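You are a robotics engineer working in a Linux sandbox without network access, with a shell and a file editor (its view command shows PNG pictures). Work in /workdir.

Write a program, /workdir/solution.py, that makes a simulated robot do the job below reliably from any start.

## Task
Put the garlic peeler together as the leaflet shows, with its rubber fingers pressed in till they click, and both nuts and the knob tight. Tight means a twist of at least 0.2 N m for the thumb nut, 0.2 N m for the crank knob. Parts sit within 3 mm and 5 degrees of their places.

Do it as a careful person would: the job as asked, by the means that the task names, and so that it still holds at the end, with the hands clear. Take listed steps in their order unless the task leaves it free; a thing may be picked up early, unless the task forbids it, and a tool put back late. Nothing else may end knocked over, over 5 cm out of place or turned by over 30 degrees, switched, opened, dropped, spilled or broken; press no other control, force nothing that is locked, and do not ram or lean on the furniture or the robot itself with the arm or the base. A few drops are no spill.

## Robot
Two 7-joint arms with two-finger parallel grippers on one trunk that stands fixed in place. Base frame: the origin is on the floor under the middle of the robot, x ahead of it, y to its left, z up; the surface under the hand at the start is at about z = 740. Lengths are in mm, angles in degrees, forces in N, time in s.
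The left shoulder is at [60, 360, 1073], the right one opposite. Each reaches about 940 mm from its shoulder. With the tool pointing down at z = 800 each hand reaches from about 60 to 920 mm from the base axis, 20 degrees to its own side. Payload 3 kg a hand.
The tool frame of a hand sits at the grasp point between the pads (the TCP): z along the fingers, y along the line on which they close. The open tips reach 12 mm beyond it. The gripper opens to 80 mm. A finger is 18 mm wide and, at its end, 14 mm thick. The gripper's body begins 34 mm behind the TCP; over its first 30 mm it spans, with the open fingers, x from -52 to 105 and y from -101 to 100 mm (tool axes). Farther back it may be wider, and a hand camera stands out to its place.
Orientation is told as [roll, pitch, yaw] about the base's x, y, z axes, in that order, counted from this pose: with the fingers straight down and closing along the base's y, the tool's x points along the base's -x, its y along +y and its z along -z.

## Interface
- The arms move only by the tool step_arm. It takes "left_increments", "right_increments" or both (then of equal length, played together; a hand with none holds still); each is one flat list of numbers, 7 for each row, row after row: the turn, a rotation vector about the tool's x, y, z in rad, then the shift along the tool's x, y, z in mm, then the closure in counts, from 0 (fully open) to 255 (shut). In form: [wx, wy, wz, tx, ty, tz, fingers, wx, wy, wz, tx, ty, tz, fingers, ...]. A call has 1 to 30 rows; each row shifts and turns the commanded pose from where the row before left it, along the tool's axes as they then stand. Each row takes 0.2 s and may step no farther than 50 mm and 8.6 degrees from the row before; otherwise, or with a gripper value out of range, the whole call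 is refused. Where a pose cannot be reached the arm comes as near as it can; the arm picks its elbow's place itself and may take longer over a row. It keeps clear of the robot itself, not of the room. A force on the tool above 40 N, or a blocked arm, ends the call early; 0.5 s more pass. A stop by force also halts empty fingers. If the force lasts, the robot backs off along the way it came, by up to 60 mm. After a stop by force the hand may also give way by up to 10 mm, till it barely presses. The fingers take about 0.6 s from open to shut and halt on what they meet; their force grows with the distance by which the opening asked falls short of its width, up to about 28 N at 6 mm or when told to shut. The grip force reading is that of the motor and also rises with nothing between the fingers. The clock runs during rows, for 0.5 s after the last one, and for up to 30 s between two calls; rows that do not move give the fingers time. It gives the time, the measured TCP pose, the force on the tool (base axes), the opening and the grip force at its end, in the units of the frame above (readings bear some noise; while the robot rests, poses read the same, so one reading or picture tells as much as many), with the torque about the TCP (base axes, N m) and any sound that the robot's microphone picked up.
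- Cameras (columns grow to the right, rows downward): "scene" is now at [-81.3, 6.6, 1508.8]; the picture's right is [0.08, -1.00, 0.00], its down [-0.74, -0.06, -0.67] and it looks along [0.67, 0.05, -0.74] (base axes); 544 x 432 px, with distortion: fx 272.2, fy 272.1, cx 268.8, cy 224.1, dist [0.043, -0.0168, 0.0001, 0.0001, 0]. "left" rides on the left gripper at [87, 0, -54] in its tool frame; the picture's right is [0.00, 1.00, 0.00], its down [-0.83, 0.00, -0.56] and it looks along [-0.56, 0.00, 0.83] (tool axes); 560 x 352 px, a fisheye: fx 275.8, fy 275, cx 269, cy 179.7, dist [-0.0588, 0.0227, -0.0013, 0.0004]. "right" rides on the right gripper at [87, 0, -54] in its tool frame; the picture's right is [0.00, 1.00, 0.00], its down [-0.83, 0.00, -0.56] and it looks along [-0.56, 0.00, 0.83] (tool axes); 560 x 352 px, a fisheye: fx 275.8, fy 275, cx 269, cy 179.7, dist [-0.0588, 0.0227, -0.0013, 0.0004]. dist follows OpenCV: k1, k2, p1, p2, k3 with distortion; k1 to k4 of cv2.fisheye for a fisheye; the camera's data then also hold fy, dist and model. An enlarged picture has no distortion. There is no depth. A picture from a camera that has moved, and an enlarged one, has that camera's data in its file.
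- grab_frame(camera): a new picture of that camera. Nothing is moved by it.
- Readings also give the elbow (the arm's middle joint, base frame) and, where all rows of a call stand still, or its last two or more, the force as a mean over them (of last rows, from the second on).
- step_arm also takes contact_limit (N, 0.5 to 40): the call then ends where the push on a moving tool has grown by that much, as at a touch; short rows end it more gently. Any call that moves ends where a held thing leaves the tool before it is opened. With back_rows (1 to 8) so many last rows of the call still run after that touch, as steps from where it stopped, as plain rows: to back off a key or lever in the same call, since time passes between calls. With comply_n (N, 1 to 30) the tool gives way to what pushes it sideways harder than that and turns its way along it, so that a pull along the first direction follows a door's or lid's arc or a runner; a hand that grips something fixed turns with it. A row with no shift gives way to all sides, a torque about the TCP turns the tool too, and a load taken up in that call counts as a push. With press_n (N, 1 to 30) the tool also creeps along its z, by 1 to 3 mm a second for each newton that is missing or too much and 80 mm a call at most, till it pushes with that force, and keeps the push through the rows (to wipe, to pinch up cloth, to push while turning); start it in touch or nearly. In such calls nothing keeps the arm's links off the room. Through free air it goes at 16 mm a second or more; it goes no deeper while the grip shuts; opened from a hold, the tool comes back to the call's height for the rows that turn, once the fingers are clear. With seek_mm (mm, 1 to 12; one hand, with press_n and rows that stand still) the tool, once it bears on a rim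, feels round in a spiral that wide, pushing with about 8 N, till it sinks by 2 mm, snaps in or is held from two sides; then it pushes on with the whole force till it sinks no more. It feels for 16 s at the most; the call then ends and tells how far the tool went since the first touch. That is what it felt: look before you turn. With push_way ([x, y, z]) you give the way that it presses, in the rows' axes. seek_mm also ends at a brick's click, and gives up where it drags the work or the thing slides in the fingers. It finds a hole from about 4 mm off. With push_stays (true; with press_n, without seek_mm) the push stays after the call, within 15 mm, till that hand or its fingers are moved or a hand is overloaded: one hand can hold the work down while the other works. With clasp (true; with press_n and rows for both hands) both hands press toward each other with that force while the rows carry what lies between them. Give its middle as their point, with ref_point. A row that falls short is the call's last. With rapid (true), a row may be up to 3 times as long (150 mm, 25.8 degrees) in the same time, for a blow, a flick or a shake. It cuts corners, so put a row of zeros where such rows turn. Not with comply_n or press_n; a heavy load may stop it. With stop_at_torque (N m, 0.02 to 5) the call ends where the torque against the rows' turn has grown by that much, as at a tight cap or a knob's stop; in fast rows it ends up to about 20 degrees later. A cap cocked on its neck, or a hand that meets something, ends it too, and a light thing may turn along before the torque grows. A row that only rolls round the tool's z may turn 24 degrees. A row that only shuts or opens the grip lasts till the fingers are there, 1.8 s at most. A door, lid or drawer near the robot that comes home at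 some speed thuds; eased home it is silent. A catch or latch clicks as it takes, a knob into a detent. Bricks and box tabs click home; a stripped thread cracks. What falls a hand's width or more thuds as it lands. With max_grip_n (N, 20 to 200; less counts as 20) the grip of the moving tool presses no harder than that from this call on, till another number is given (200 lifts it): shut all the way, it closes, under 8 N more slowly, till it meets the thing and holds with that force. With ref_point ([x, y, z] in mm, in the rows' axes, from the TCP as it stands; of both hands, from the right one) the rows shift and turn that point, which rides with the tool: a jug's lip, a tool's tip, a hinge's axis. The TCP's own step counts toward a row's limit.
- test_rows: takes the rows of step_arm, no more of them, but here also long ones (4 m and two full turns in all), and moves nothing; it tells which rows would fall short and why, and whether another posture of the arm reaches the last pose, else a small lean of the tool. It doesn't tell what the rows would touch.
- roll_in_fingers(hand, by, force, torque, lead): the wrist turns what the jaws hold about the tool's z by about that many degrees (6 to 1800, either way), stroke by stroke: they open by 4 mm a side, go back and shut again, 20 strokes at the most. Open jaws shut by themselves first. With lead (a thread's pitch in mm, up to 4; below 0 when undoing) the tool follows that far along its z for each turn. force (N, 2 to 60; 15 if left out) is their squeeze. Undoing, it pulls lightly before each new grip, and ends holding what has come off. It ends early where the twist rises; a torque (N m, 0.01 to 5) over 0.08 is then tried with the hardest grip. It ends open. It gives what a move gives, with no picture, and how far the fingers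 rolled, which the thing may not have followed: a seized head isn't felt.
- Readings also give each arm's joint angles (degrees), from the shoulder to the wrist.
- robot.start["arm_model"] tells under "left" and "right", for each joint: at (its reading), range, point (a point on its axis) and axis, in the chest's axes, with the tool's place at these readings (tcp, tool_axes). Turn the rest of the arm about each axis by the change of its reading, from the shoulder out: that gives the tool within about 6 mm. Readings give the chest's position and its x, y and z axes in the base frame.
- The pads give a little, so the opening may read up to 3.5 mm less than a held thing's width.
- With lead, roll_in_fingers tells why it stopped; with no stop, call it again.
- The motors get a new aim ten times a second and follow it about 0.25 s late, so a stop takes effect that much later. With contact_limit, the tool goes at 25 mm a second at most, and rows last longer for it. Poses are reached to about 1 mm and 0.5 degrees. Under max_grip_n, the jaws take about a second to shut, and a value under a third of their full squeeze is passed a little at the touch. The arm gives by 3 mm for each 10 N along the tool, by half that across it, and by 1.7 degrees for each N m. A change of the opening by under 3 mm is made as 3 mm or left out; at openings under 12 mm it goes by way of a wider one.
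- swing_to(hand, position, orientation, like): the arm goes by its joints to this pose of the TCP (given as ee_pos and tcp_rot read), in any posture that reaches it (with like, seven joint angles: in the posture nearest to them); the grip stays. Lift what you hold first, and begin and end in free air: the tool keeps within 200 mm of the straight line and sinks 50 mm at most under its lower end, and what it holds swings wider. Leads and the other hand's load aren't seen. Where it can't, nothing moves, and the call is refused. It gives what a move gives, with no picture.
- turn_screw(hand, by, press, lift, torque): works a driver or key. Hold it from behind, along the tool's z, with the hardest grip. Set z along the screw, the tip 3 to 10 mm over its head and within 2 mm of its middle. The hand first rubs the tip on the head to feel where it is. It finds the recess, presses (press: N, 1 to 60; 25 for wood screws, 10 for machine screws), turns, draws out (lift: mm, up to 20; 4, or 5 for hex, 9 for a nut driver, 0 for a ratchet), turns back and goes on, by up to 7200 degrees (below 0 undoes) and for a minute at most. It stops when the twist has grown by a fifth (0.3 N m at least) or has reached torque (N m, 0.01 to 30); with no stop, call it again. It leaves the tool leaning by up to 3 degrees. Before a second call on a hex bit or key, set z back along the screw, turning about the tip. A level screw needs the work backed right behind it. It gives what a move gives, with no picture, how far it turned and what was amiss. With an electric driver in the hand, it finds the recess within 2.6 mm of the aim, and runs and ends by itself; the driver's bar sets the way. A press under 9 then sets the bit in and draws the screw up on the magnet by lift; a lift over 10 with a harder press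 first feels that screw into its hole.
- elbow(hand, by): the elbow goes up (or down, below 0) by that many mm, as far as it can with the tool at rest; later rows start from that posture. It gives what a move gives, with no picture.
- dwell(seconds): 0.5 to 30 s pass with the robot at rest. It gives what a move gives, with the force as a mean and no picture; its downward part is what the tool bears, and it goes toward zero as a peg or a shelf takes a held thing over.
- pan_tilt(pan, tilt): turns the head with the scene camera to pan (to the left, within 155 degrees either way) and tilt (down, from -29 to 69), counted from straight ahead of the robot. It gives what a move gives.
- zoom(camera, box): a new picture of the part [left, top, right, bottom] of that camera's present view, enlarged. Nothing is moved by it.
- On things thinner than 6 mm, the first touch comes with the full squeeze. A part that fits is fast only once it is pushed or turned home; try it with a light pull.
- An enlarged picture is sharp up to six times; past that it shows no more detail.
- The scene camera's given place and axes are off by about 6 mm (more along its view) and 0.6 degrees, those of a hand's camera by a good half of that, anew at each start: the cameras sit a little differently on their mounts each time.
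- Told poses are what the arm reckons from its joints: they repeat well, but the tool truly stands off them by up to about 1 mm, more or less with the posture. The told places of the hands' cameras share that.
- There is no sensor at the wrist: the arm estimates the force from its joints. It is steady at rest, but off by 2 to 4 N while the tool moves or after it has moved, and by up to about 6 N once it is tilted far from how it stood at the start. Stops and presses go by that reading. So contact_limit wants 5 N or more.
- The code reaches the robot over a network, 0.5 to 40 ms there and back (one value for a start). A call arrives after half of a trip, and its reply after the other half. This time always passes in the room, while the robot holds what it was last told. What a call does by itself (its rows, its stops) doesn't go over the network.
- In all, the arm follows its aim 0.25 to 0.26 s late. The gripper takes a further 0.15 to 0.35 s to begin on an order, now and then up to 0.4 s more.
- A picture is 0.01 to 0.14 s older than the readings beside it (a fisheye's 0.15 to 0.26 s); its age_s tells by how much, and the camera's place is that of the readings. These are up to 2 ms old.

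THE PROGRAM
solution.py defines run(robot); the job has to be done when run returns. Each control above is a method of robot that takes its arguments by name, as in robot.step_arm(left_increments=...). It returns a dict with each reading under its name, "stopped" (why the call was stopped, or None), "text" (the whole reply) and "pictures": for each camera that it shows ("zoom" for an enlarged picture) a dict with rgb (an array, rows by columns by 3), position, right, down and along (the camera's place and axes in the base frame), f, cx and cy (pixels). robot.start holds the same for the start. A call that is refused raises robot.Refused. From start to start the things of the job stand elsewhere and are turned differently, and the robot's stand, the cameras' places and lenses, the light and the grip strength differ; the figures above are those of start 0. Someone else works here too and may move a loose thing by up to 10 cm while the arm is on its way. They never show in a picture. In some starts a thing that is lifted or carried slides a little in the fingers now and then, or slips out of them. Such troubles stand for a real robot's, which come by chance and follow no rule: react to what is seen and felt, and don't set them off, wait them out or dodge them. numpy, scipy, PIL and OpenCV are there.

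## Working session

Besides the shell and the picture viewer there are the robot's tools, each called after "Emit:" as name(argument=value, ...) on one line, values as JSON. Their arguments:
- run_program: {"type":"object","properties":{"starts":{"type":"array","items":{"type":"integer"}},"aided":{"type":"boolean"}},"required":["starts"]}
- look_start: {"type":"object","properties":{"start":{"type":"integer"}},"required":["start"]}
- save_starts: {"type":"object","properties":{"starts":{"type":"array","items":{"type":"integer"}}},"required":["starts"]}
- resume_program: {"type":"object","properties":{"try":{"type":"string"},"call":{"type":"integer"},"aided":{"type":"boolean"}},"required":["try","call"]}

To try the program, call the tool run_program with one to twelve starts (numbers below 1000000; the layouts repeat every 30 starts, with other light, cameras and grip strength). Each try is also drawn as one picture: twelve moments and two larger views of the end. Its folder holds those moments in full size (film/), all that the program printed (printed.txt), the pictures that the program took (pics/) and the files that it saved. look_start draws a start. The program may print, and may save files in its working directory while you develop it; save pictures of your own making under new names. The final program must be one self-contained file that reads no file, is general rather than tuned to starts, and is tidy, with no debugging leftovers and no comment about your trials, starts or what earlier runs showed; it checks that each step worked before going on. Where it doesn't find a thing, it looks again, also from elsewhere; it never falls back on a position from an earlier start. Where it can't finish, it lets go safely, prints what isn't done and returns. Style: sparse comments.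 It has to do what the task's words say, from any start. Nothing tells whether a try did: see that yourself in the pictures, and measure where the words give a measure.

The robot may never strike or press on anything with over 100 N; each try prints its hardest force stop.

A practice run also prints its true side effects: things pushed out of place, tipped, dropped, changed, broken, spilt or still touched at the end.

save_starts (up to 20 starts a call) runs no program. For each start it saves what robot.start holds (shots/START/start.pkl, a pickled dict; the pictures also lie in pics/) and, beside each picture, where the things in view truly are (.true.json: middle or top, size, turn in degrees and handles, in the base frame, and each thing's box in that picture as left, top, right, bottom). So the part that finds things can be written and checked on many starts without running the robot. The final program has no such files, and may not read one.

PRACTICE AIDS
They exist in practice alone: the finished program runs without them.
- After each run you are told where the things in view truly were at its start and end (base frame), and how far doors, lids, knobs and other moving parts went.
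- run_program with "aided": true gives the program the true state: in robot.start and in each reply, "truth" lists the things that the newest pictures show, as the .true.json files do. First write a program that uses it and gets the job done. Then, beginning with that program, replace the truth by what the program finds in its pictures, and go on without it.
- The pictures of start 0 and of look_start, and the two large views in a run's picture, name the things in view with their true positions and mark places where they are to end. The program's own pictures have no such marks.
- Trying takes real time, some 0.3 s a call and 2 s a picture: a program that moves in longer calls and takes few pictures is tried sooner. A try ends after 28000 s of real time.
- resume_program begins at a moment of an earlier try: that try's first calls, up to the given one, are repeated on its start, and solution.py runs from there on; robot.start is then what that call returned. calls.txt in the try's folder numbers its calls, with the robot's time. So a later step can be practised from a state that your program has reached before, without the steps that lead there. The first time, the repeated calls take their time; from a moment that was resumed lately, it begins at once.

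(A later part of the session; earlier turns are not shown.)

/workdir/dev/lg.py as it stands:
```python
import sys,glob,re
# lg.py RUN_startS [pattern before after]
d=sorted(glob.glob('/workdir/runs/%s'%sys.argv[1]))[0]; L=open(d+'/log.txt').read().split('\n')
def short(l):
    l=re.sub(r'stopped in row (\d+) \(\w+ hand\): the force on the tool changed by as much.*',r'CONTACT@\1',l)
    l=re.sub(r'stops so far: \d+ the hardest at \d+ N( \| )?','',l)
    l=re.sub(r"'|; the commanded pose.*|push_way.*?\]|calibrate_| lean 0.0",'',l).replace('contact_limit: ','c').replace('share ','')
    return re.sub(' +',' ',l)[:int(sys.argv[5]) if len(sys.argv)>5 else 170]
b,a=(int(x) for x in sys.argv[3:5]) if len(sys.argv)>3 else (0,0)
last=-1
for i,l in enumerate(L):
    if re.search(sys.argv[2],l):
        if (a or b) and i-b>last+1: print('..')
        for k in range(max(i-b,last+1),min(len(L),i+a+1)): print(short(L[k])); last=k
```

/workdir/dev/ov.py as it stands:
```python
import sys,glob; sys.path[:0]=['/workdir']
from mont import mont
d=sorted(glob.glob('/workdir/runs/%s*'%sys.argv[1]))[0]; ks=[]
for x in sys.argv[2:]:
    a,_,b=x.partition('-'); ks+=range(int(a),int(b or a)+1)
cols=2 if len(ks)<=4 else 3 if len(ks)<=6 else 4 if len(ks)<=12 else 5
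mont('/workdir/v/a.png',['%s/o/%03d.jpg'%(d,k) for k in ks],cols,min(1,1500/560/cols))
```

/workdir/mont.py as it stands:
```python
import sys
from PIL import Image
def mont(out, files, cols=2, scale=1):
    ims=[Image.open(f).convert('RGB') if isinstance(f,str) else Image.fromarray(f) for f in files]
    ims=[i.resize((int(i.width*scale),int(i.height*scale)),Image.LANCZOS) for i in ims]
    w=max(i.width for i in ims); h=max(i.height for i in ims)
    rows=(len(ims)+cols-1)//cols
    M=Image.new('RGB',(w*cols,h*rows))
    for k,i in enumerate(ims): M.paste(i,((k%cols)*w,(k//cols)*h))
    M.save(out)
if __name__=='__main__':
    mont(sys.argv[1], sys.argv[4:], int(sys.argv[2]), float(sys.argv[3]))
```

Emit:
run_program(starts=[9,11,15,16,17,18,19,1], aided=true)

```text
start 9: the program ran to its end; ended at 1898 s after 790 calls; force stops 0; side effects: none; picture: runs/031_start9/film.png
truly, at the start (base frame, mm): peeler base middle [593.0, 144.0, 798.0], turned -99.0 degrees; skin pan middle [598.0, 462.0, 751.0], turned 88.0 degrees; peeler rotor middle [369.0, 378.0, 757.0], turned -130.0 degrees; drive shaft middle [390.0, -147.0, 790.0], turned -90.0 degrees; peeling drum middle [598.0, -93.0, 776.0], turned -95.0 degrees; bearing bar middle [455.0, 138.0, 757.0], turned -92.0 degrees; brass bush middle [595.0, 337.0, 749.0], turned -101.0 degrees; peeler crank middle [396.0, 513.0, 764.0], turned -151.0 degrees; rubber finger middle [339.0, -208.0, 747.0], turned -80.0 degrees; rubber finger middle [300.0, -58.0, 747.0], turned -142.0 degrees; rubber finger middle [375.0, 55.0, 747.0], turned 102.0 degrees; rubber finger middle [477.0, -46.0, 747.0], turned 110.0 degrees; rubber finger middle [433.0, -195.0, 747.0], turned -126.0 degrees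; rubber finger middle [313.0, -149.0, 747.0], turned 71.0 degrees; thumb nut middle [506.0, 340.0, 748.0], turned 98.0 degrees; thumb nut middle [319.0, 66.0, 748.0], turned -122.0 degrees
truly, at the end (base frame, mm): peeler base middle [592.0, 144.0, 798.0], turned -99.0 degrees; skin pan middle [592.0, 144.0, 766.0], turned -28.0 degrees; peeler rotor middle [592.0, 143.0, 782.0], turned 12.0 degrees; drive shaft middle [592.0, 143.0, 830.0], turned 133.0 degrees; peeling drum middle [593.0, 144.0, 794.0], turned -3.0 degrees; bearing bar middle [592.0, 143.0, 837.0], turned -99.0 degrees; brass bush middle [592.0, 143.0, 841.0], turned -113.0 degrees; peeler crank middle [598.0, 175.0, 874.0], turned 79.0 degrees; rubber finger middle [580.0, 104.0, 787.0], turned -73.0 degrees; rubber finger middle [565.0, 174.0, 787.0], turned -81.0 degrees; rubber finger middle [552.0, 135.0, 787.0], turned 37.0 degrees; rubber finger middle [633.0, 152.0, 787.0], turned -129.0 degrees; rubber finger middle [620.0, 113.0, 787.0], turned 91.0 degrees; rubber finger middle [605.0, 182.0, 787.0], turned -144.0 degrees; thumb nut middle [608.0, 240.0, 850.0], turned 30.0 degrees; thumb nut middle [577.0, 47.0, 850.0], turned -162.0 degrees
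all done, real 2958

start 11: the program ran to its end; ended at 1813 s after 765 calls; force stops 0; side effects: none; picture: runs/031_start11/film.png
truly, at the start (base frame, mm): peeler base middle [630.0, 108.0, 798.0], turned -96.0 degrees; skin pan middle [614.0, 402.0, 751.0], turned -146.0 degrees; peeler rotor middle [379.0, 345.0, 757.0], turned 71.0 degrees; drive shaft middle [390.0, -197.0, 790.0], turned -90.0 degrees; peeling drum middle [605.0, -224.0, 776.0], turned 82.0 degrees; bearing bar middle [487.0, 68.0, 757.0], turned -88.0 degrees; brass bush middle [303.0, 134.0, 749.0], turned 101.0 degrees; peeler crank middle [441.0, 474.0, 764.0], turned -2.0 degrees; rubber finger middle [329.0, -128.0, 747.0], turned 102.0 degrees; rubber finger middle [414.0, -242.0, 747.0], turned -145.0 degrees; rubber finger middle [538.0, -55.0, 747.0], turned -104.0 degrees; rubber finger middle [295.0, -212.0, 747.0], turned 70.0 degrees; rubber finger middle [424.0, -283.0, 747.0], turned -144.0 degrees; rubber finger middle [320.0, -42.0, 747.0], turned 157.0 degrees; thumb nut middle [364.0, 225.0, 748.0], turned -156.0 degrees; thumb nut middle [498.0, 224.0, 748.0], turned 4.0 degrees
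truly, at the end (base frame, mm): peeler base middle [630.0, 108.0, 798.0], turned -96.0 degrees; skin pan middle [630.0, 109.0, 766.0], turned 165.0 degrees; peeler rotor middle [630.0, 108.0, 782.0], turned 11.0 degrees; drive shaft middle [630.0, 108.0, 830.0], turned -108.0 degrees; peeling drum middle [630.0, 109.0, 794.0], turned 152.0 degrees; bearing bar middle [630.0, 108.0, 837.0], turned -96.0 degrees; brass bush middle [630.0, 108.0, 841.0], turned 63.0 degrees; peeler crank middle [624.0, 76.0, 874.0], turned -102.0 degrees; rubber finger middle [589.0, 101.0, 787.0], turned 43.0 degrees; rubber finger middle [603.0, 139.0, 787.0], turned -10.0 degrees; rubber finger middle [616.0, 70.0, 787.0], turned 40.0 degrees; rubber finger middle [643.0, 147.0, 787.0], turned -66.0 degrees; rubber finger middle [670.0, 116.0, 787.0], turned -113.0 degrees; rubber finger middle [656.0, 77.0, 787.0], turned -23.0 degrees; thumb nut middle [620.0, 11.0, 850.0], turned 179.0 degrees; thumb nut middle [640.0, 206.0, 850.0], turned -17.0 degrees
all done, real 2767

start 15: the program ran to its end; ended at 1790 s after 780 calls; force stops 0; side effects: none; picture: runs/031_start15/film.png
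truly, at the start (base frame, mm): peeler base middle [707.0, 45.0, 798.0], turned -79.0 degrees; skin pan middle [721.0, 377.0, 751.0], turned -123.0 degrees; peeler rotor middle [507.0, 308.0, 757.0], turned 97.0 degrees; drive shaft middle [496.0, -187.0, 790.0], turned -89.0 degrees; peeling drum middle [650.0, -238.0, 776.0], turned 87.0 degrees; bearing bar middle [579.0, 89.0, 757.0], turned -93.0 degrees; brass bush middle [504.0, 202.0, 749.0], turned -34.0 degrees; peeler crank middle [544.0, 531.0, 764.0], turned 50.0 degrees; rubber finger middle [621.0, -129.0, 747.0], turned 57.0 degrees; rubber finger middle [473.0, 126.0, 747.0], turned -4.0 degrees; rubber finger middle [403.0, -245.0, 747.0], turned 1.0 degrees; rubber finger middle [450.0, 3.0, 747.0], turned 18.0 degrees; rubber finger middle [401.0, -54.0, 747.0], turned -98.0 degrees; rubber finger middle [501.0, -269.0, 747.0], turned 103.0 degrees; thumb nut middle [664.0, 212.0, 748.0], turned -5.0 degrees; thumb nut middle [580.0, -70.0, 748.0], turned -50.0 degrees
truly, at the end (base frame, mm): peeler base middle [706.0, 44.0, 798.0], turned -80.0 degrees; skin pan middle [706.0, 44.0, 766.0], turned -165.0 degrees; peeler rotor middle [706.0, 44.0, 782.0], turned -93.0 degrees; peeling drum middle [707.0, 43.0, 794.0], turned 156.0 degrees; bearing bar middle [706.0, 44.0, 837.0], turned -80.0 degrees; brass bush middle [706.0, 44.0, 843.0], turned -39.0 degrees; peeler crank middle [703.0, 76.0, 876.0], turned 94.0 degrees; rubber finger middle [740.0, 21.0, 787.0], turned -53.0 degrees; rubber finger middle [709.0, 85.0, 787.0], turned -140.0 degrees; rubber finger middle [704.0, 3.0, 787.0], turned 119.0 degrees; rubber finger middle [672.0, 66.0, 787.0], turned -62.0 degrees; thumb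 nut middle [689.0, 141.0, 850.0], turned 21.0 degrees; thumb nut middle [723.0, -52.0, 850.0], turned -9.0 degrees; crank knob middle [705.0, 44.0, 874.0], turned 17.0 degrees
Trouble: the pan is not where it was
all done, real 2849

start 16: the program ran to its end; ended at 633 s after 390 calls; force stops 0; side effects: none; picture: runs/031_start16/film.png
truly, at the start (base frame, mm): peeler base middle [574.0, 154.0, 798.0], turned -93.0 degrees; skin pan middle [636.0, 426.0, 751.0], turned 10.0 degrees; peeler rotor middle [448.0, 406.0, 757.0], turned -80.0 degrees; drive shaft middle [405.0, -137.0, 790.0], turned -87.0 degrees; peeling drum middle [548.0, -161.0, 776.0], turned -94.0 degrees; bearing bar middle [463.0, 150.0, 757.0], turned -90.0 degrees; brass bush middle [401.0, 294.0, 749.0], turned 80.0 degrees; peeler crank middle [360.0, 578.0, 764.0], turned 14.0 degrees; rubber finger middle [315.0, -111.0, 747.0], turned -102.0 degrees; rubber finger middle [537.0, 4.0, 747.0], turned 79.0 degrees; rubber finger middle [310.0, 105.0, 747.0], turned -138.0 degrees; rubber finger middle [669.0, -98.0, 747.0], turned -121.0 degrees; rubber finger middle [611.0, -9.0, 747.0], turned 82.0 degrees; rubber finger middle [321.0, -43.0, 747.0], turned 36.0 degrees; thumb nut middle [387.0, 239.0, 748.0], turned -16.0 degrees; thumb nut middle [403.0, 96.0, 748.0], turned -39.0 degrees
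truly, at the end (base frame, mm): peeler base middle [574.0, 154.0, 798.0], turned -93.0 degrees; skin pan middle [575.0, 154.0, 766.0], turned -46.0 degrees; peeler rotor middle [574.0, 155.0, 782.0], turned -143.0 degrees; drive shaft middle [406.0, -137.0, 790.0], turned -87.0 degrees; peeling drum middle [548.0, -161.0, 776.0], turned -94.0 degrees; bearing bar middle [463.0, 150.0, 757.0], turned -90.0 degrees; brass bush middle [401.0, 294.0, 749.0], turned 80.0 degrees; peeler crank middle [360.0, 578.0, 764.0], turned 14.0 degrees; rubber finger middle [315.0, -111.0, 747.0], turned -102.0 degrees; rubber finger middle [537.0, 4.0, 747.0], turned 79.0 degrees; rubber finger middle [612.0, 138.0, 787.0], turned -55.0 degrees; rubber finger middle [607.0, 179.0, 787.0], turned 69.0 degrees; rubber finger middle [579.0, 114.0, 787.0], turned 101.0 degrees; rubber finger middle [570.0, 195.0, 787.0], turned 19.0 degrees; thumb nut middle [387.0, 239.0, 748.0], turned -16.0 degrees; thumb nut middle [403.0, 96.0, 748.0], turned -39.0 degrees
Trouble: the rotor is not where it was
Trouble: the finger slipped out of the fingers
Trouble: the bar is out of reach
Trouble: the bar is out of reach
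Trouble: the bar is out of reach
Trouble: the bar is out of reach
Trouble: the bar is out of reach
Trouble: the bar is out of reach
Trouble: the bar is out of reach
Trouble: the bar is out of reach
step 6 Traceback (most recent call last):
  File "solution.py", line 1938, in run
    job.persist(_traced(job.fit),STEPS[i])
    ~~~~~~~~~~~^^^^^^^^^^^^^^^^^^^^^^^^^^^
  File "solution.py", line 1797, in persist
    raise Trouble('giving up')
<run_path>.Trouble: giving up

start 17: the program ran to its end; ended at 975 s after 577 calls; force stops 0; side effects: none; picture: runs/031_start17/film.png
truly, at the start (base frame, mm): peeler base middle [620.0, 162.0, 798.0], turned -88.0 degrees; skin pan middle [655.0, 450.0, 751.0], turned 100.0 degrees; peeler rotor middle [475.0, 367.0, 757.0], turned -178.0 degrees; drive shaft middle [440.0, -147.0, 790.0], turned -90.0 degrees; peeling drum middle [650.0, -159.0, 776.0], turned -86.0 degrees; bearing bar middle [513.0, 150.0, 757.0], turned -90.0 degrees; brass bush middle [366.0, 71.0, 749.0], turned 16.0 degrees; peeler crank middle [441.0, 493.0, 764.0], turned 122.0 degrees; rubber finger middle [348.0, 161.0, 747.0], turned 167.0 degrees; rubber finger middle [468.0, 231.0, 747.0], turned -62.0 degrees; rubber finger middle [520.0, -65.0, 747.0], turned -25.0 degrees; rubber finger middle [496.0, -111.0, 747.0], turned 66.0 degrees; rubber finger middle [471.0, 71.0, 747.0], turned -144.0 degrees; rubber finger middle [722.0, 35.0, 747.0], turned 61.0 degrees; thumb nut middle [397.0, 266.0, 748.0], turned -86.0 degrees; thumb nut middle [369.0, -102.0, 748.0], turned 92.0 degrees
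truly, at the end (base frame, mm): peeler base middle [616.0, 163.0, 798.0], turned -88.0 degrees; skin pan middle [616.0, 163.0, 766.0], turned 38.0 degrees; peeler rotor middle [616.0, 163.0, 782.0], turned 155.0 degrees; drive shaft middle [616.0, 163.0, 830.0], turned -24.0 degrees; peeling drum middle [617.0, 163.0, 794.0], turned -29.0 degrees; bearing bar middle [616.0, 163.0, 849.0], turned 92.0 degrees; brass bush middle [366.0, 71.0, 749.0], turned 16.0 degrees; peeler crank middle [441.0, 493.0, 764.0], turned 122.0 degrees; rubber finger middle [653.0, 146.0, 787.0], turned -49.0 degrees; rubber finger middle [619.0, 122.0, 787.0], turned 52.0 degrees; rubber finger middle [582.0, 140.0, 787.0], turned 11.0 degrees; rubber finger middle [579.0, 180.0, 787.0], turned 116.0 degrees; rubber finger middle [612.0, 204.0, 787.0], turned 145.0 degrees; rubber finger middle [649.0, 186.0, 787.0], turned -128.0 degrees; thumb nut middle [397.0, 266.0, 748.0], turned -86.0 degrees; thumb nut middle [369.0, -102.0, 748.0], turned 92.0 degrees
Trouble: the bar slipped out of the fingers
Trouble: the bar is out of reach
Trouble: the bar is out of reach
Trouble: the bar is out of reach
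Trouble: the bar is out of reach
Trouble: the bar is out of reach
Trouble: the bar is out of reach
Trouble: the bar is out of reach
step 10 Traceback (most recent call last):
  File "solution.py", line 1938, in run
    job.persist(_traced(job.fit),STEPS[i])
    ~~~~~~~~~~~^^^^^^^^^^^^^^^^^^^^^^^^^^^
  File "solution.py", line 1797, in persist
    raise Trouble('giving up')
<run_path>.Trouble: giving up

start 18: the program ran to its end; ended at 1788 s after 754 calls; force stops 0; side effects: none; picture: runs/031_start18/film.png
truly, at the start (base frame, mm): peeler base middle [660.0, -100.0, 798.0], turned -104.0 degrees; skin pan middle [680.0, 150.0, 751.0], turned 95.0 degrees; peeler rotor middle [444.0, 137.0, 757.0], turned 177.0 degrees; drive shaft middle [440.0, -397.0, 790.0], turned -90.0 degrees; peeling drum middle [670.0, -372.0, 776.0], turned 68.0 degrees; bearing bar middle [501.0, -65.0, 757.0], turned -100.0 degrees; brass bush middle [456.0, 329.0, 749.0], turned 12.0 degrees; peeler crank middle [649.0, 313.0, 764.0], turned 85.0 degrees; rubber finger middle [533.0, -253.0, 747.0], turned 84.0 degrees; rubber finger middle [558.0, -392.0, 747.0], turned -147.0 degrees; rubber finger middle [372.0, -169.0, 747.0], turned -179.0 degrees; rubber finger middle [509.0, -288.0, 747.0], turned 65.0 degrees; rubber finger middle [409.0, -188.0, 747.0], turned 30.0 degrees; rubber finger middle [398.0, -479.0, 747.0], turned -78.0 degrees; thumb nut middle [348.0, -272.0, 748.0], turned 9.0 degrees; thumb nut middle [408.0, -30.0, 748.0], turned -137.0 degrees
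truly, at the end (base frame, mm): peeler base middle [657.0, -101.0, 798.0], turned -106.0 degrees; skin pan middle [658.0, -101.0, 766.0], turned 104.0 degrees; peeler rotor middle [657.0, -101.0, 782.0], turned 58.0 degrees; drive shaft middle [657.0, -101.0, 830.0], turned 179.0 degrees; peeling drum middle [657.0, -101.0, 794.0], turned 61.0 degrees; bearing bar middle [657.0, -101.0, 837.0], turned -106.0 degrees; brass bush middle [657.0, -101.0, 841.0], turned -32.0 degrees; peeler crank middle [644.0, -131.0, 874.0], turned -115.0 degrees; rubber finger middle [635.0, -135.0, 787.0], turned 19.0 degrees; rubber finger middle [638.0, -64.0, 787.0], turned -17.0 degrees; rubber finger middle [698.0, -102.0, 787.0], turned -40.0 degrees; rubber finger middle [679.0, -66.0, 787.0], turned 19.0 degrees; rubber finger middle [616.0, -99.0, 787.0], turned -31.0 degrees; rubber finger middle [676.0, -137.0, 787.0], turned 152.0 degrees; thumb nut middle [631.0, -195.0, 850.0], turned 23.0 degrees; thumb nut middle [683.0, -6.0, 850.0], turned -176.0 degrees
all done, real 2738

start 19: the program ran to its end; ended at 1871 s after 828 calls; force stops 0; side effects: none; picture: runs/031_start19/film.png
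truly, at the start (base frame, mm): peeler base middle [590.0, 111.0, 798.0], turned -93.0 degrees; skin pan middle [594.0, 354.0, 751.0], turned 96.0 degrees; peeler rotor middle [384.0, 274.0, 757.0], turned -108.0 degrees; drive shaft middle [378.0, -238.0, 790.0], turned -90.0 degrees; peeling drum middle [606.0, -209.0, 776.0], turned -156.0 degrees; bearing bar middle [450.0, 50.0, 757.0], turned -88.0 degrees; brass bush middle [341.0, 444.0, 749.0], turned 140.0 degrees; peeler crank middle [444.0, 389.0, 764.0], turned -176.0 degrees; rubber finger middle [464.0, -147.0, 747.0], turned -172.0 degrees; rubber finger middle [386.0, 11.0, 747.0], turned 68.0 degrees; rubber finger middle [298.0, -182.0, 747.0], turned 36.0 degrees; rubber finger middle [329.0, -5.0, 747.0], turned -42.0 degrees; rubber finger middle [326.0, -259.0, 747.0], turned -74.0 degrees; rubber finger middle [396.0, -329.0, 747.0], turned 65.0 degrees; thumb nut middle [327.0, -50.0, 748.0], turned -150.0 degrees; thumb nut middle [369.0, 142.0, 748.0], turned -70.0 degrees
truly, at the end (base frame, mm): peeler base middle [589.0, 111.0, 798.0], turned -93.0 degrees; skin pan middle [590.0, 111.0, 766.0], turned 35.0 degrees; peeler rotor middle [589.0, 111.0, 782.0], turned 15.0 degrees; drive shaft middle [589.0, 111.0, 830.0], turned 135.0 degrees; peeling drum middle [590.0, 111.0, 794.0], turned -94.0 degrees; bearing bar middle [589.0, 110.0, 837.0], turned -93.0 degrees; brass bush middle [590.0, 111.0, 841.0], turned 58.0 degrees; peeler crank middle [595.0, 143.0, 874.0], turned 81.0 degrees; rubber finger middle [578.0, 71.0, 787.0], turned -85.0 degrees; rubber finger middle [560.0, 140.0, 787.0], turned 103.0 degrees; rubber finger middle [618.0, 82.0, 787.0], turned 162.0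 degrees; rubber finger middle [549.0, 100.0, 787.0], turned -144.0 degrees; rubber finger middle [629.0, 121.0, 787.0], turned -122.0 degrees; rubber finger middle [600.0, 150.0, 787.0], turned 110.0 degrees; thumb nut middle [595.0, 209.0, 850.0], turned -144.0 degrees; thumb nut middle [583.0, 13.0, 850.0], turned -114.0 degrees
Trouble: the pan slipped out of the fingers
Trouble: the finger slipped out of the fingers
all done, real 2756

start 1: the program ran to its end; ended at 1961 s after 845 calls; force stops 1, the hardest at 40 N; side effects: none; picture: runs/031_start1/film.png
truly, at the start (base frame, mm): peeler base middle [585.0, 100.0, 798.0], turned -90.0 degrees; skin pan middle [572.0, 371.0, 751.0], turned -105.0 degrees; peeler rotor middle [385.0, 311.0, 757.0], turned -88.0 degrees; drive shaft middle [390.0, -197.0, 790.0], turned -90.0 degrees; peeling drum middle [644.0, -172.0, 776.0], turned 7.0 degrees; bearing bar middle [463.0, 100.0, 757.0], turned -90.0 degrees; brass bush middle [692.0, 49.0, 749.0], turned -173.0 degrees; peeler crank middle [362.0, 507.0, 764.0], turned -155.0 degrees; rubber finger middle [571.0, -57.0, 747.0], turned -96.0 degrees; rubber finger middle [392.0, 184.0, 747.0], turned 77.0 degrees; rubber finger middle [332.0, -245.0, 747.0], turned -179.0 degrees; rubber finger middle [466.0, -155.0, 747.0], turned -166.0 degrees; rubber finger middle [303.0, 15.0, 747.0], turned -120.0 degrees; rubber finger middle [369.0, 57.0, 747.0], turned 128.0 degrees; thumb nut middle [329.0, 125.0, 748.0], turned 174.0 degrees; thumb nut middle [399.0, 112.0, 748.0], turned -124.0 degrees
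truly, at the end (base frame, mm): peeler base middle [583.0, 99.0, 798.0], turned -90.0 degrees; skin pan middle [583.0, 99.0, 766.0], turned 121.0 degrees; peeler rotor middle [582.0, 99.0, 782.0], turned 79.0 degrees; peeling drum middle [583.0, 100.0, 794.0], turned 46.0 degrees; bearing bar middle [583.0, 99.0, 837.0], turned -90.0 degrees; brass bush middle [583.0, 99.0, 841.0], turned 136.0 degrees; peeler crank middle [582.0, 66.0, 874.0], turned -92.0 degrees; rubber finger middle [621.0, 113.0, 787.0], turned -20.0 degrees; rubber finger middle [575.0, 59.0, 787.0], turned 108.0 degrees; rubber finger middle [590.0, 140.0, 787.0], turned 121.0 degrees; rubber finger middle [613.0, 73.0, 787.0], turned 16.0 degrees; rubber finger middle [544.0, 86.0, 787.0], turned 170.0 degrees; thumb nut middle [583.0, 197.0, 850.0], turned 130.0 degrees; thumb nut middle [582.0, 1.0, 850.0], turned 160.0 degrees; crank knob middle [583.0, 99.0, 872.0], turned -158.0 degrees
Trouble: the nut slipped out of the fingers
Trouble: the nut slipped out of the fingers
all done, real 2944
```

```bash
cd /workdir; python dev/lg.py 031_start16 'slipped out of the fingers.\)' 9 22 330 | cut -c1-330; echo; python dev/lg.py 031_start17 'slipped out of the fingers.\)' 16 8 300
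```

```text
..
 [42] l spot finger 1.00 d[ 2.4 -0.4 0.3] r[ 0. -0. 0.9] -> [305.1 -55.3 748.4] yaw 36.1 lean 92.2
 [43] l spot finger 0.37 d[ 2.6 -0.1 -1.6] r[ 0. -0. 7.1] -> [336.2 -29.8 746.5] yaw -137.7 lean 92.2
 [44] l spot finger 1.00 d[-1.1 -0.6 0.8] r[-0. 0. 0.] -> [304.1 -55.9 749.2] yaw 36.1 lean 92.2
 both 0.73 d[ 1.1 0.7 -1. ] -> [305.2 -55.3 748.2] yaw 36.2 lean 92.2
 #182 t321 l {c9} p[313.5 -48.1 753.8] e[0.1 0.1 -0.2] F[-1 0 0] w23.8 
 > grasp finger [305. -55. 748.] w13.0/14.0 cost 0.0 gap 14.6
 TRUTH {name: rubber finger, centre: [372.0, -25.0, 767.0], yaw: -28.0, tilt: 92, foot_top_z: [758.0, 777.0]}
 #187 t328 l p[401.4 -28.9 847.6] e[-68.6 -28.9 -42.4] F[-1 -2 -1] w0.0 stopped in row 11 (left hand): the held thing left the tool
 travel failed: goal [546. -41. 890. -45. -0. -4.] at [518. -49. 848. -25. 0. 59.] joints [-9.4, 27.6, 50.3, 144.4, -10.4, 2.3, 10.2] strain 0.00
 !! Lost(the finger slipped out of the fingers) check_load:870 < play:860 < travel:949 < _trav:1945 < hand_over:1615 < fetch:1600 < fit:1765
Trouble: the finger slipped out of the fingers
 #188 t330 elbow l {hand: left by: 400} p[401.2 -29.1 847.6] e[-0.2 -0.2 0.0] F[-1 -1 -1] w0.0 [4 22 45 142 36 4 -26] 
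 #191 t339 dwell r {seconds: 0.5} p[250.1 -700.0 1098.8] e[0.1 0.0 -1.2] F[0 0 -1] w27.8 
 > things [(leaflet, [773, 136]), (bar, [463, 150]), (rails, [463, 150]), (block, [400, -76]), (shaft, [404, -137]), (drum, [548, -164]), (finger, [379, -7]), (finger, [535, -17]), (finger, [612, -31]), (finger, [317, -92]), (knob, [408, 164]), (bush, [400, 295]), (nut, [386, 239]), (nut, [403, 96]), (crank, [350, 636])] missing
 [45] l spot block 0.99 d[2.5 1. 0.1] r[0. 0. 0.3] -> [402.9 -74.5 740.2] yaw -86.7
 #202 t354 elbow l {hand: left by: 400} p[411.0 -53.9 902.3] e[0.2 -0.2 -0.2] F[0 -1 0] w24.0 [22 15 27 128 -11 39 -59] 
 [46] l spot finger 0.97 d[ 3. -0.2 -0.5] r[-0. 0. -1.6] -> [382.6 -7.1 768.6] yaw -117.7 lean 92.2
 [47] l spot finger 0.36 d[ 3. -0.2 -1.1] r[-0. 0. -7.7] -> [362.3 -41.3 768.1] yaw 56.2 lean 92.2
 [48] l spot finger 0.99 d[0.7 1.4 0.8] r[-0. 0. -0.1] -> [383.3 -5.7 769.4] yaw -117.8 lean 92.2
 both 0.77 d[-0.7 -1.4 -1.5] -> [382.6 -7.1 767.4] yaw -117.8 lean 90.8
 #211 t366 l {c9} p[377.6 -16.6 772.4] e[0.2 0.3 -0.4] F[-1 0 2] w24.1 
 > grasp finger [383. -7. 767.] w13.0/14.0 cost 0.0 gap 0.3
 [49] l check_hold finger 0.85 d[-0.2 0.4 0. ] r[0. 0.5 0.4] -> [470.8 5.3 879.4] yaw -89.6 lean 47.5
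 #218 t375 elbow r {hand: right by: 400} p[249.9 -700.3 1098.7] e[-0.1 -0.3 -1.3] F[-1 -2 -2] w27.8 [-163 67 123 139 -50 92 14] 
 [50] r receive finger 0.85 d[ 0.4 2.5 -0.2] r[-0.5 0.4 0. ] -> [467.6 4.1 879.5] yaw -89.8 lean 47.2
 [51] r receive finger 0.85 d[-0.1 0.2 -0.7] r[ 0. -0.3 -0. ] -> [467.5 3.8 880.1] yaw -89.8 lean 47.5
 both 0.67 d[ 0.5 -0.1 -0.4] -> [467.4 3.2 880.1] yaw -89.8 lean 47.6
 #228 t391 r {c8} p[467.0 -22.8 903.4] e[-0.1 0.1 -0.2] F[-1 -2 0] w27.8 
 #234 t398 elbow l {hand: left by: 400} p[469.4 84.7 974.9] e[-0.5 -0.4 0.3] F[0 0 0] w27.9 [-81 14 108 146 59 31 -115] 
 [52] r check_hold finger 0.50 d[0.6 0.9 0.3] r[ 0.6 -1.8 0.1] -> [466. 3.5 880.3] yaw -89.9 lean 49.3
 [53] r check_hold finger 0.74 d[-4.2 2.7 -0.9] r[ 0.6 -0.2 -3. ] -> [465.9 6.5 880.1] yaw -89.5 lean 44.5
 #237 t407 elbow r {hand: right by: 400} p[466.9 -22.7 903.6] e[-0.2 0.2 0.0] F[0 1 0] w12.2 [-42 38 77 142 48 8 -113] 

..
 #474 t842 l {c9} p[538.9 330.0 754.0] e[0.6 -0.1 -0.5] F[1 0 0] w47.6 
 > grasp bar [539. 330. 741.] w37.7/38.0 cost 0.0 gap 14.2
 [103] l check_hold bar 0.86 d[0.4 0.8 0.5] r[0.5 0.4 0. ] -> [538. 330.5 780.4] yaw -0.3 lean 0.4
 TRUTH {name: bearing bar, centre: [672.0, 3.0, 913.0], yaw: 93.0, tilt: 0, foot_top_z: [908.0, 919.0]}
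 [104] l spot stud 0.66 d[ 0.5 -0.2 0.4] r[-0. -0. 0.] -> [625.9 64.2 740.4] yaw 92.2
 TRUTH {name: bearing bar, centre: [666.0, 197.0, 914.0], yaw: 92.0, tilt: 0, foot_top_z: [908.0, 919.0]}
 [105] l spot stud 0.59 d[-0.2 0.1 0.8] r[ 0. -0. -0.] -> [618.2 260.1 740.8] yaw 92.2
 [106] l check_hold bar 0.88 d[-0.2 0.1 0.2] r[ 0.1 0.1 -0. ] -> [622.2 162.7 882.1] yaw -88.1
 #488 t863 l {c9} p[621.7 161.1 869.8] e[0.3 -0.4 25.4] F[0 1 1] w37.7 CONTACT@6
 > lower left [ 0.3 -0.4 24. ] tilt 0.4 F[0.4, 0.8, 1.3]
 #489 t866 l {press_n: 12 seek_mm: 3 } p[620.5 160.5 858.3] e[-1.2 -0.6 -11.5] F[1 1 3] w37.7 the left tool went since the first touch: [-0.9 -0.6 -11.5] | stopped in row 3 (left hand): it sank and bears again or is held from two sides
 TRUTH {name: skin pan, centre: [616.0, 163.0, 766.0], yaw: 38.0, tilt: 0, foot_top_z: [755.0, 777.0]}
 TRUTH {name: rubber finger, centre: [582.0, 140.0, 787.0], yaw: 11.0, tilt: 0, foot_top_z: [767.0, 807.0]}
 TRUTH {name: rubber finger, centre: [579.0, 180.0, 787.0], yaw: 116.0, tilt: 0, foot_top_z: [767.0, 807.0]}
 TRUTH {name: rubber finger, centre: [612.0, 204.0, 787.0], yaw: 145.0, tilt: 0, foot_top_z: [767.0, 807.0]}
 #490 t868 l p[621.5 160.2 888.2] e[1.0 -0.3 -7.6] F[2 0 0] w24.1 stopped in row 7 (left hand): the held thing left the tool
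 !! Lost(the bar slipped out of the fingers) check_load:870 < play:860 < slide:881 < insert:1691 < fit:1767
Trouble: the bar slipped out of the fingers
 TRUTH {name: peeler base, centre: [616.0, 163.0, 798.0], yaw: -88.0, tilt: 0, foot_top_z: [740.0, 856.0]}
 TRUTH {name: peeler rotor, centre: [616.0, 163.0, 782.0], yaw: 155.0, tilt: 0, foot_top_z: [765.0, 800.0]}
 TRUTH {name: drive shaft, centre: [616.0, 163.0, 830.0], yaw: -24.0, tilt: 0, foot_top_z: [786.0, 873.0]}
 TRUTH {name: peeling drum, centre: [617.0, 163.0, 794.0], yaw: -29.0, tilt: 0, foot_top_z: [758.0, 831.0]}
 TRUTH {name: bearing bar, centre: [616.0, 163.0, 849.0], yaw: 92.0, tilt: 6, foot_top_z: [832.0, 866.0]}
 TRUTH {name: rubber finger, centre: [653.0, 146.0, 787.0], yaw: -49.0, tilt: 0, foot_top_z: [767.0, 807.0]}
 TRUTH {name: rubber finger, centre: [649.0, 186.0, 787.0], yaw: -128.0, tilt: 0, foot_top_z: [767.0, 807.0]}
```

```bash
cd /workdir; for s in 19 1; do python dev/lg.py 031_start$s 'slipped out of the fingers.\)' 6 4 200; echo; done
```

```text
..
 [10] l spot pan 0.88 d[ 1.1 0.3 -0.6] r[-0. 0. -0.] -> [593.7 354.3 739.5] yaw 7.5
 [11] l spot pan 0.80 d[-1.1 0.4 -0.3] r[-0. 0. -0.] -> [592.7 354.7 739.2] yaw -37.5
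 both 0.65 d[-0.1 -0. 0. ] -> [592.6 354.7 739.2] yaw -37.5
 #39 t84 l {c9} p[546.8 294.6 760.1] e[0.3 -0.7 0.4] F[-1 1 1] w14.4 
 TRUTH {name: skin pan, centre: [591.0, 353.0, 751.0], yaw: 97.0, tilt: 0, foot_top_z: [740.0, 763.0]}
 #42 t87 l p[546.6 294.7 782.4] e[0.1 -0.6 -2.3] F[-1 0 -1] w0.0 stopped in row 5 (left hand): the held thing left the tool
 !! Lost(the pan slipped out of the fingers) check_load:870 < play:860 < slide:881 < grasp:1405 < g:1906 < take:1381 < fetch:1596 < fit:1765
Trouble: the pan slipped out of the fingers
 #45 t94 dwell r {seconds: 0.5} p[251.7 -698.9 1101.4] e[1.7 1.1 1.4] F[-1 0 -1] w79.9 
 > things [(leaflet, [720, 122]), (base, [590, 112]), (bar, [449, 51]), (rails, [449, 51]), (block, [379, -175]), (shaft, [379, -237]), (rotor, [383, 274]), (pan, [592, 356]), (drum, [602, -207]), (fi
 [12] l spot pan 0.87 d[ 0.1 0.3 -1.1] r[ 0. 0. -0.] -> [592.1 356.4 738.9] yaw -1.0
..
 [44] r spot finger 0.31 d[-0.7 0.6 -1.4] r[ 0. -0. -5.5] -> [ 407. -311. 746.8] yaw -118.6 lean 92.2
 #189 t334 elbow r {hand: right by: 400} p[417.8 -281.0 824.4] e[-0.3 0.1 -0.4] F[-1 -1 -1] w24.0 [-34 5 42 162 -15 15 -44] 
 [45] r spot finger 0.99 d[-0.5 -0.7 0.5] r[-0. 0. 0.1] -> [ 388.6 -347.7 749.1] yaw 65.6 lean 92.2
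 both 0.74 d[ 0.4 0.7 -0.7] -> [ 389.1 -347. 748.4] yaw 65.6 lean 92.2
 #194 t341 r {c9} p[393.1 -337.1 754.4] e[-0.2 0.0 0.1] F[-1 -1 -1] w24.0 
 #198 t346 r p[393.3 -336.9 794.4] e[-0.0 0.2 0.1] F[-2 -3 -2] w0.0 stopped in row 3 (right hand): the held thing left the tool
 !! Lost(the finger slipped out of the fingers) check_load:870 < play:860 < slide:881 < grasp:1406 < g:1906 < take:1381 < fetch:1596 < fit:1765
Trouble: the finger slipped out of the fingers
 TRUTH {name: rubber finger, centre: [382.0, -331.0, 747.0], yaw: 157.0, tilt: 92, foot_top_z: [738.0, 757.0]}
 #201 t352 dwell r {seconds: 0.5} p[249.8 -700.0 1100.5] e[-0.2 0.0 0.5] F[-2 -2 -1] w0.0 
 > things [(leaflet, [720, 124]), (bar, [449, 51]), (rails, [449, 51]), (block, [379, -175]), (shaft, [379, -237]), (drum, [602, -207]), (finger, [321, -239]), (finger, [376, -349]), (finger, [484, -1

..
== step 11 nut call 555 t 1040 real 1087
 [115] r spot nut 0.86 d[-0.4 -0.9 0.4] r[-0. -0. 0.9] -> [399. 111.1 740.4] yaw -3.7
 [116] r spot nut 0.83 d[-0.3 0.5 -0.4] r[-0. -0. 0.1] -> [398.7 111.7 740. ] yaw 56.3
 both 0.55 d[ 0.3 -0.5 0.4] -> [399. 111.1 740.4] yaw 56.2
 #561 t1052 r {c9} p[398.9 111.3 755.7] e[-0.1 0.2 -0.2] F[0 0 1] w36.8 
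 #564 t1055 r p[398.8 111.6 780.6] e[-0.2 0.5 -0.3] F[0 1 -1] w0.0 stopped in row 5 (right hand): the held thing left the tool
 !! Lost(the nut slipped out of the fingers) check_load:870 < play:860 < slide:881 < grasp:1405 < g:1906 < take:1381 < fetch:1596 < fit:1765
Trouble: the nut slipped out of the fingers
 #568 t1065 dwell r {seconds: 0.5} p[250.3 -700.6 1099.8] e[0.3 -0.6 -0.2] F[0 -1 0] w0.0 
 > things [(leaflet, [741, 159]), (block, [390, -136]), (knob, [356, -15]), (bush, [480, -32]), (nut, [400, 112]), (nut, [330, 125]), (crank, [392, 518])] missing []
 [117] r spot nut 0.90 d[-0.5 -0.8 0. ] r[-0. -0. 0.2] -> [399.9 111.1 740.1] yaw -11.0
 [118] r spot nut 0.85 d[-0.1 0.5 0.2] r[ 0. -0. 0.1] -> [399.7 111.5 740.2] yaw 49.1
 both 0.64 d[ 0. -0.4 0.2] -> [399.7 111.3 740.5] yaw 49.4 lean 0.9
 #583 t1084 r {c9} p[399.9 110.9 755.2] e[0.2 0.1 -0.7] F[-2 -1 2] w37.1 
 #586 t1087 r p[399.4 110.6 780.3] e[-0.3 -0.2 -0.6] F[-1 0 0] w0.0 stopped in row 5 (right hand): the held thing left the tool
 !! Lost(the nut slipped out of the fingers) check_load:870 < play:860 < slide:881 < grasp:1405 < g:1906 < take:1381 < fetch:1596 < fit:1765
Trouble: the nut slipped out of the fingers
 #590 t1097 dwell r {seconds: 0.5} p[249.2 -700.2 1099.4] e[-0.8 -0.2 -0.6] F[0 -1 0] w0.0 
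 > things [(leaflet, [742, 159]), (block, [390, -136]), (knob, [356, -15]), (bush, [480, -32]), (nut, [401, 112]), (nut, [330, 125]), (crank, [392, 518])] missing []
 [119] r spot nut 0.89 d[-0.4 -0.8 0. ] r[-0. -0. 0.7] -> [400.2 111.1 740.1] yaw -24.6
```

```bash
cd /workdir; python dev/ov.py 031_start17 103-106; for s in 9 11 15 17 18 19 1; do echo "-- $s"; python dev/lg.py 031_start$s 'spot stud' 0 0 200 >/dev/null; awk '/== step 10/,/== step 11/' runs/031_start$s/log.txt | grep "spot stud\|lower\|seek\|pressed\|check_hold" | tail -7 | sed -e "s/'push_way.*\]} //; s/share //; s/the left tool went since the first touch//; s/the right tool went since the first touch//; s/stopped in row.*hand)://" | cut -c1-130; done
```

```text
-- 9
  [108] l check_hold bar 0.88 d[-0.1  0.6  0.2] r[-0.  -0.1 -0. ] -> [ 481.1 -149.8  779.7] yaw -90.1 lean 0.2
  [109] l spot stud 0.65 d[ 0.4  0.2 -0. ] r[-0.  0. -0.] -> [578.2  48.3 740. ] yaw 81.2 lean 0.0
  [110] l spot stud 0.68 d[-0.5  0.  -0.1] r[-0.  0. -0.] -> [607.9 242.  739.9] yaw 81.2 lean 0.0
  [111] l check_hold bar 0.89 d[ 0.1  0.  -0. ] r[-0.  0. -0.] -> [593.2 145.7 881.9] yaw -98.4 lean 0.0
  > lower left [ 0.2  0.1 10.5] tilt 0.4 F[-2.5, -1.3, -0.3]
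  #537 t1020  l {'press_n': 12 'seek_mm': 3 p[593.1 145.3 845.3] e[-0.3 0.2 -10.3] F[-1 -1 3] w37.8  : [-0.5 0.2 -10.1] |  it sank
  > pressed snap False z 0.2 F[-0.8, -0.6, 3.8]
-- 11
  [108] l check_hold bar 0.99 d[-0.5 -1.1  0. ] r[-0.   0.2  0.2] -> [485.7  69.5 792.1] yaw -87.7 lean 0.2
  [109] l spot stud 0.71 d[-2.2  0.7 -0. ] r[-0.  0.  0.] -> [618.7  11.8 740. ] yaw 84.1 lean 0.0
  [110] l spot stud 0.77 d[ 0.7 -0.3 -0.2] r[0. 0. 0.] -> [639.7 206.4 739.8] yaw 84.1 lean 0.0
  [111] l check_hold bar 0.96 d[-0.1 -0.  -0. ] r[-0.1 -0.1 -0. ] -> [629.1 109.1 881.8] yaw -96.5 lean 0.0
  > lower left [ 0.7 -0.2  0.7] tilt 0.4 F[0.9, -2.5, 6.6]
  > pressed snap False z 0.7 F[1.4, -3.7, 2.7]
-- 15
  [105] l check_hold bar 0.88 d[-0.4  0.1  0.3] r[0.1 0.2 0. ] -> [511.  269.8 780.1] yaw 0.2 lean 0.1
  [106] l spot stud 0.66 d[-0.2  0.1  0.1] r[-0.  0.  0.] -> [725.7 -51.1 740.1] yaw 100.7 lean 0.0
  [107] l spot stud 0.72 d[-0.2  0.3 -0.1] r[-0.  0.  0.] -> [689.1 141.7 739.9] yaw 100.7 lean 0.0
  [108] l check_hold bar 0.86 d[-0.1  0.1  0.1] r[0.3 0.1 0. ] -> [708.   44.7 881.6] yaw -79.3 lean 0.0
  > lower left [ 0.1  0.  -0.1] tilt 0.2 F[0.0, 0.4, 3.1]
  > pressed snap False z -0.2 F[-0.4, 1.0, 3.9]
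-- 17
  [103] l check_hold bar 0.86 d[0.4 0.8 0.5] r[0.5 0.4 0. ] -> [538.  330.5 780.4] yaw -0.3 lean 0.4
  [104] l spot stud 0.66 d[ 0.5 -0.2  0.4] r[-0. -0.  0.] -> [625.9  64.2 740.4] yaw 92.2 lean 0.0
  [105] l spot stud 0.59 d[-0.2  0.1  0.8] r[ 0. -0. -0.] -> [618.2 260.1 740.8] yaw 92.2 lean 0.0
  [106] l check_hold bar 0.88 d[-0.2  0.1  0.2] r[ 0.1  0.1 -0. ] -> [622.2 162.7 882.1] yaw -88.1 lean 0.0
  > lower left [ 0.3 -0.4 24. ] tilt 0.4 F[0.4, 0.8, 1.3]
  #489 t866  l {'press_n': 12 'seek_mm': 3 p[620.5 160.5 858.3] e[-1.2 -0.6 -11.5] F[1 1 3] w37.7  : [-0.9 -0.6 -11.5] |  it sank 
-- 18
  [111] r check_hold bar 0.88 d[ 0.3 -0.  -0.2] r[ 0.3 -0.2  0.3] -> [502.9 -65.5 791.7] yaw 80.2 lean 0.3
  [112] r spot stud 0.65 d[-0.4  0.  -1.1] r[ 0.  0. -0.] -> [ 637.  -195.9  738.9] yaw 76.0 lean 0.0
  [113] r spot stud 0.68 d[ 0.6  0.1 -0.7] r[0. 0. 0.] -> [685.1  -5.6 739.3] yaw 76.0 lean 0.0
  [114] r check_hold bar 0.86 d[-0.2 -0.  -0.1] r[-0.   0.1 -0. ] -> [ 661.  -100.2  881.3] yaw 75.8 lean 0.6
  > lower left [ 0.2 -0.3 10.3] tilt 0.3 F[-1.6, 0.4, 0.7]
  #512 t922  r {'press_n': 12 'seek_mm': 3 p[669.7 -62.0 847.4] e[-0.9 0.6 -10.1] F[-1 1 2] w37.4  : [-0.7 0.5 -10.1] |  it sank a
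  > pressed snap False z -0.6 F[-0.8, 1.2, 1.3]
-- 19
  [118] l check_hold bar 0.93 d[ 0.8 -0.4 -0. ] r[ 0.2  0.1 -0.3] -> [449.2  51.8 791.6] yaw -87.7 lean 0.0
  [119] l spot stud 0.70 d[-2.6  1.   0.4] r[0. 0. 0.] -> [582.7  14.4 740.4] yaw 86.8 lean 0.0
  [120] l spot stud 0.73 d[ 0.2 -0.1  0.8] r[-0.  0.  0.] -> [593.9 210.  740.8] yaw 86.8 lean 0.0
  [121] l check_hold bar 0.92 d[-0.  0. -0.] r[ 0.1 -0.2  0. ] -> [588.1 112.2 882.1] yaw -93.6 lean 0.2
  > lower left [ 0.8  0.2 10.7] tilt 0.4 F[1.2, 1.2, -0.5]
  #596 t1051  l {'press_n': 12 'seek_mm': 3 p[588.9 92.6 846.6] e[0.6 0.1 -10.4] F[-1 1 0] w37.7  : [0.5 -0.1 -10.1] |  it sank an
  > pressed snap False z 0.1 F[-2.0, 0.2, 1.8]
-- 1
  [110] r check_hold bar 0.89 d[ 1.3 -0.3  0.1] r[-0.1  0.1 -0. ] -> [599.3 -92.  780.1] yaw -0.3 lean 0.3
  [111] r spot stud 0.68 d[-0.6  1.1  0.4] r[ 0.  0. -0.] -> [584.6   2.  740.4] yaw 90.2 lean 0.0
  [112] r spot stud 0.71 d[ 0.5 -0.3  0.3] r[-0.  0.  0.] -> [584.5 197.6 740.3] yaw 90.2 lean 0.0
  [113] r check_hold bar 0.81 d[-0.   0.1  0.1] r[ 0.1 -0.2 -0. ] -> [584.5  99.2 881.6] yaw 90.0 lean 0.0
  > lower left [-0.1 -0.3 11. ] tilt 0.1 F[-0.4, 0.4, 0.6]
  #550 t1035  r {'press_n': 12 'seek_mm': 3 p[584.7 119.8 846.7] e[0.1 -0.5 -10.7] F[-1 2 0] w37.8  : [0.0 -0.8 -10.2] |  it sank 
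  > pressed snap False z 0.6 F[-2.0, 1.1, 1.6]
```

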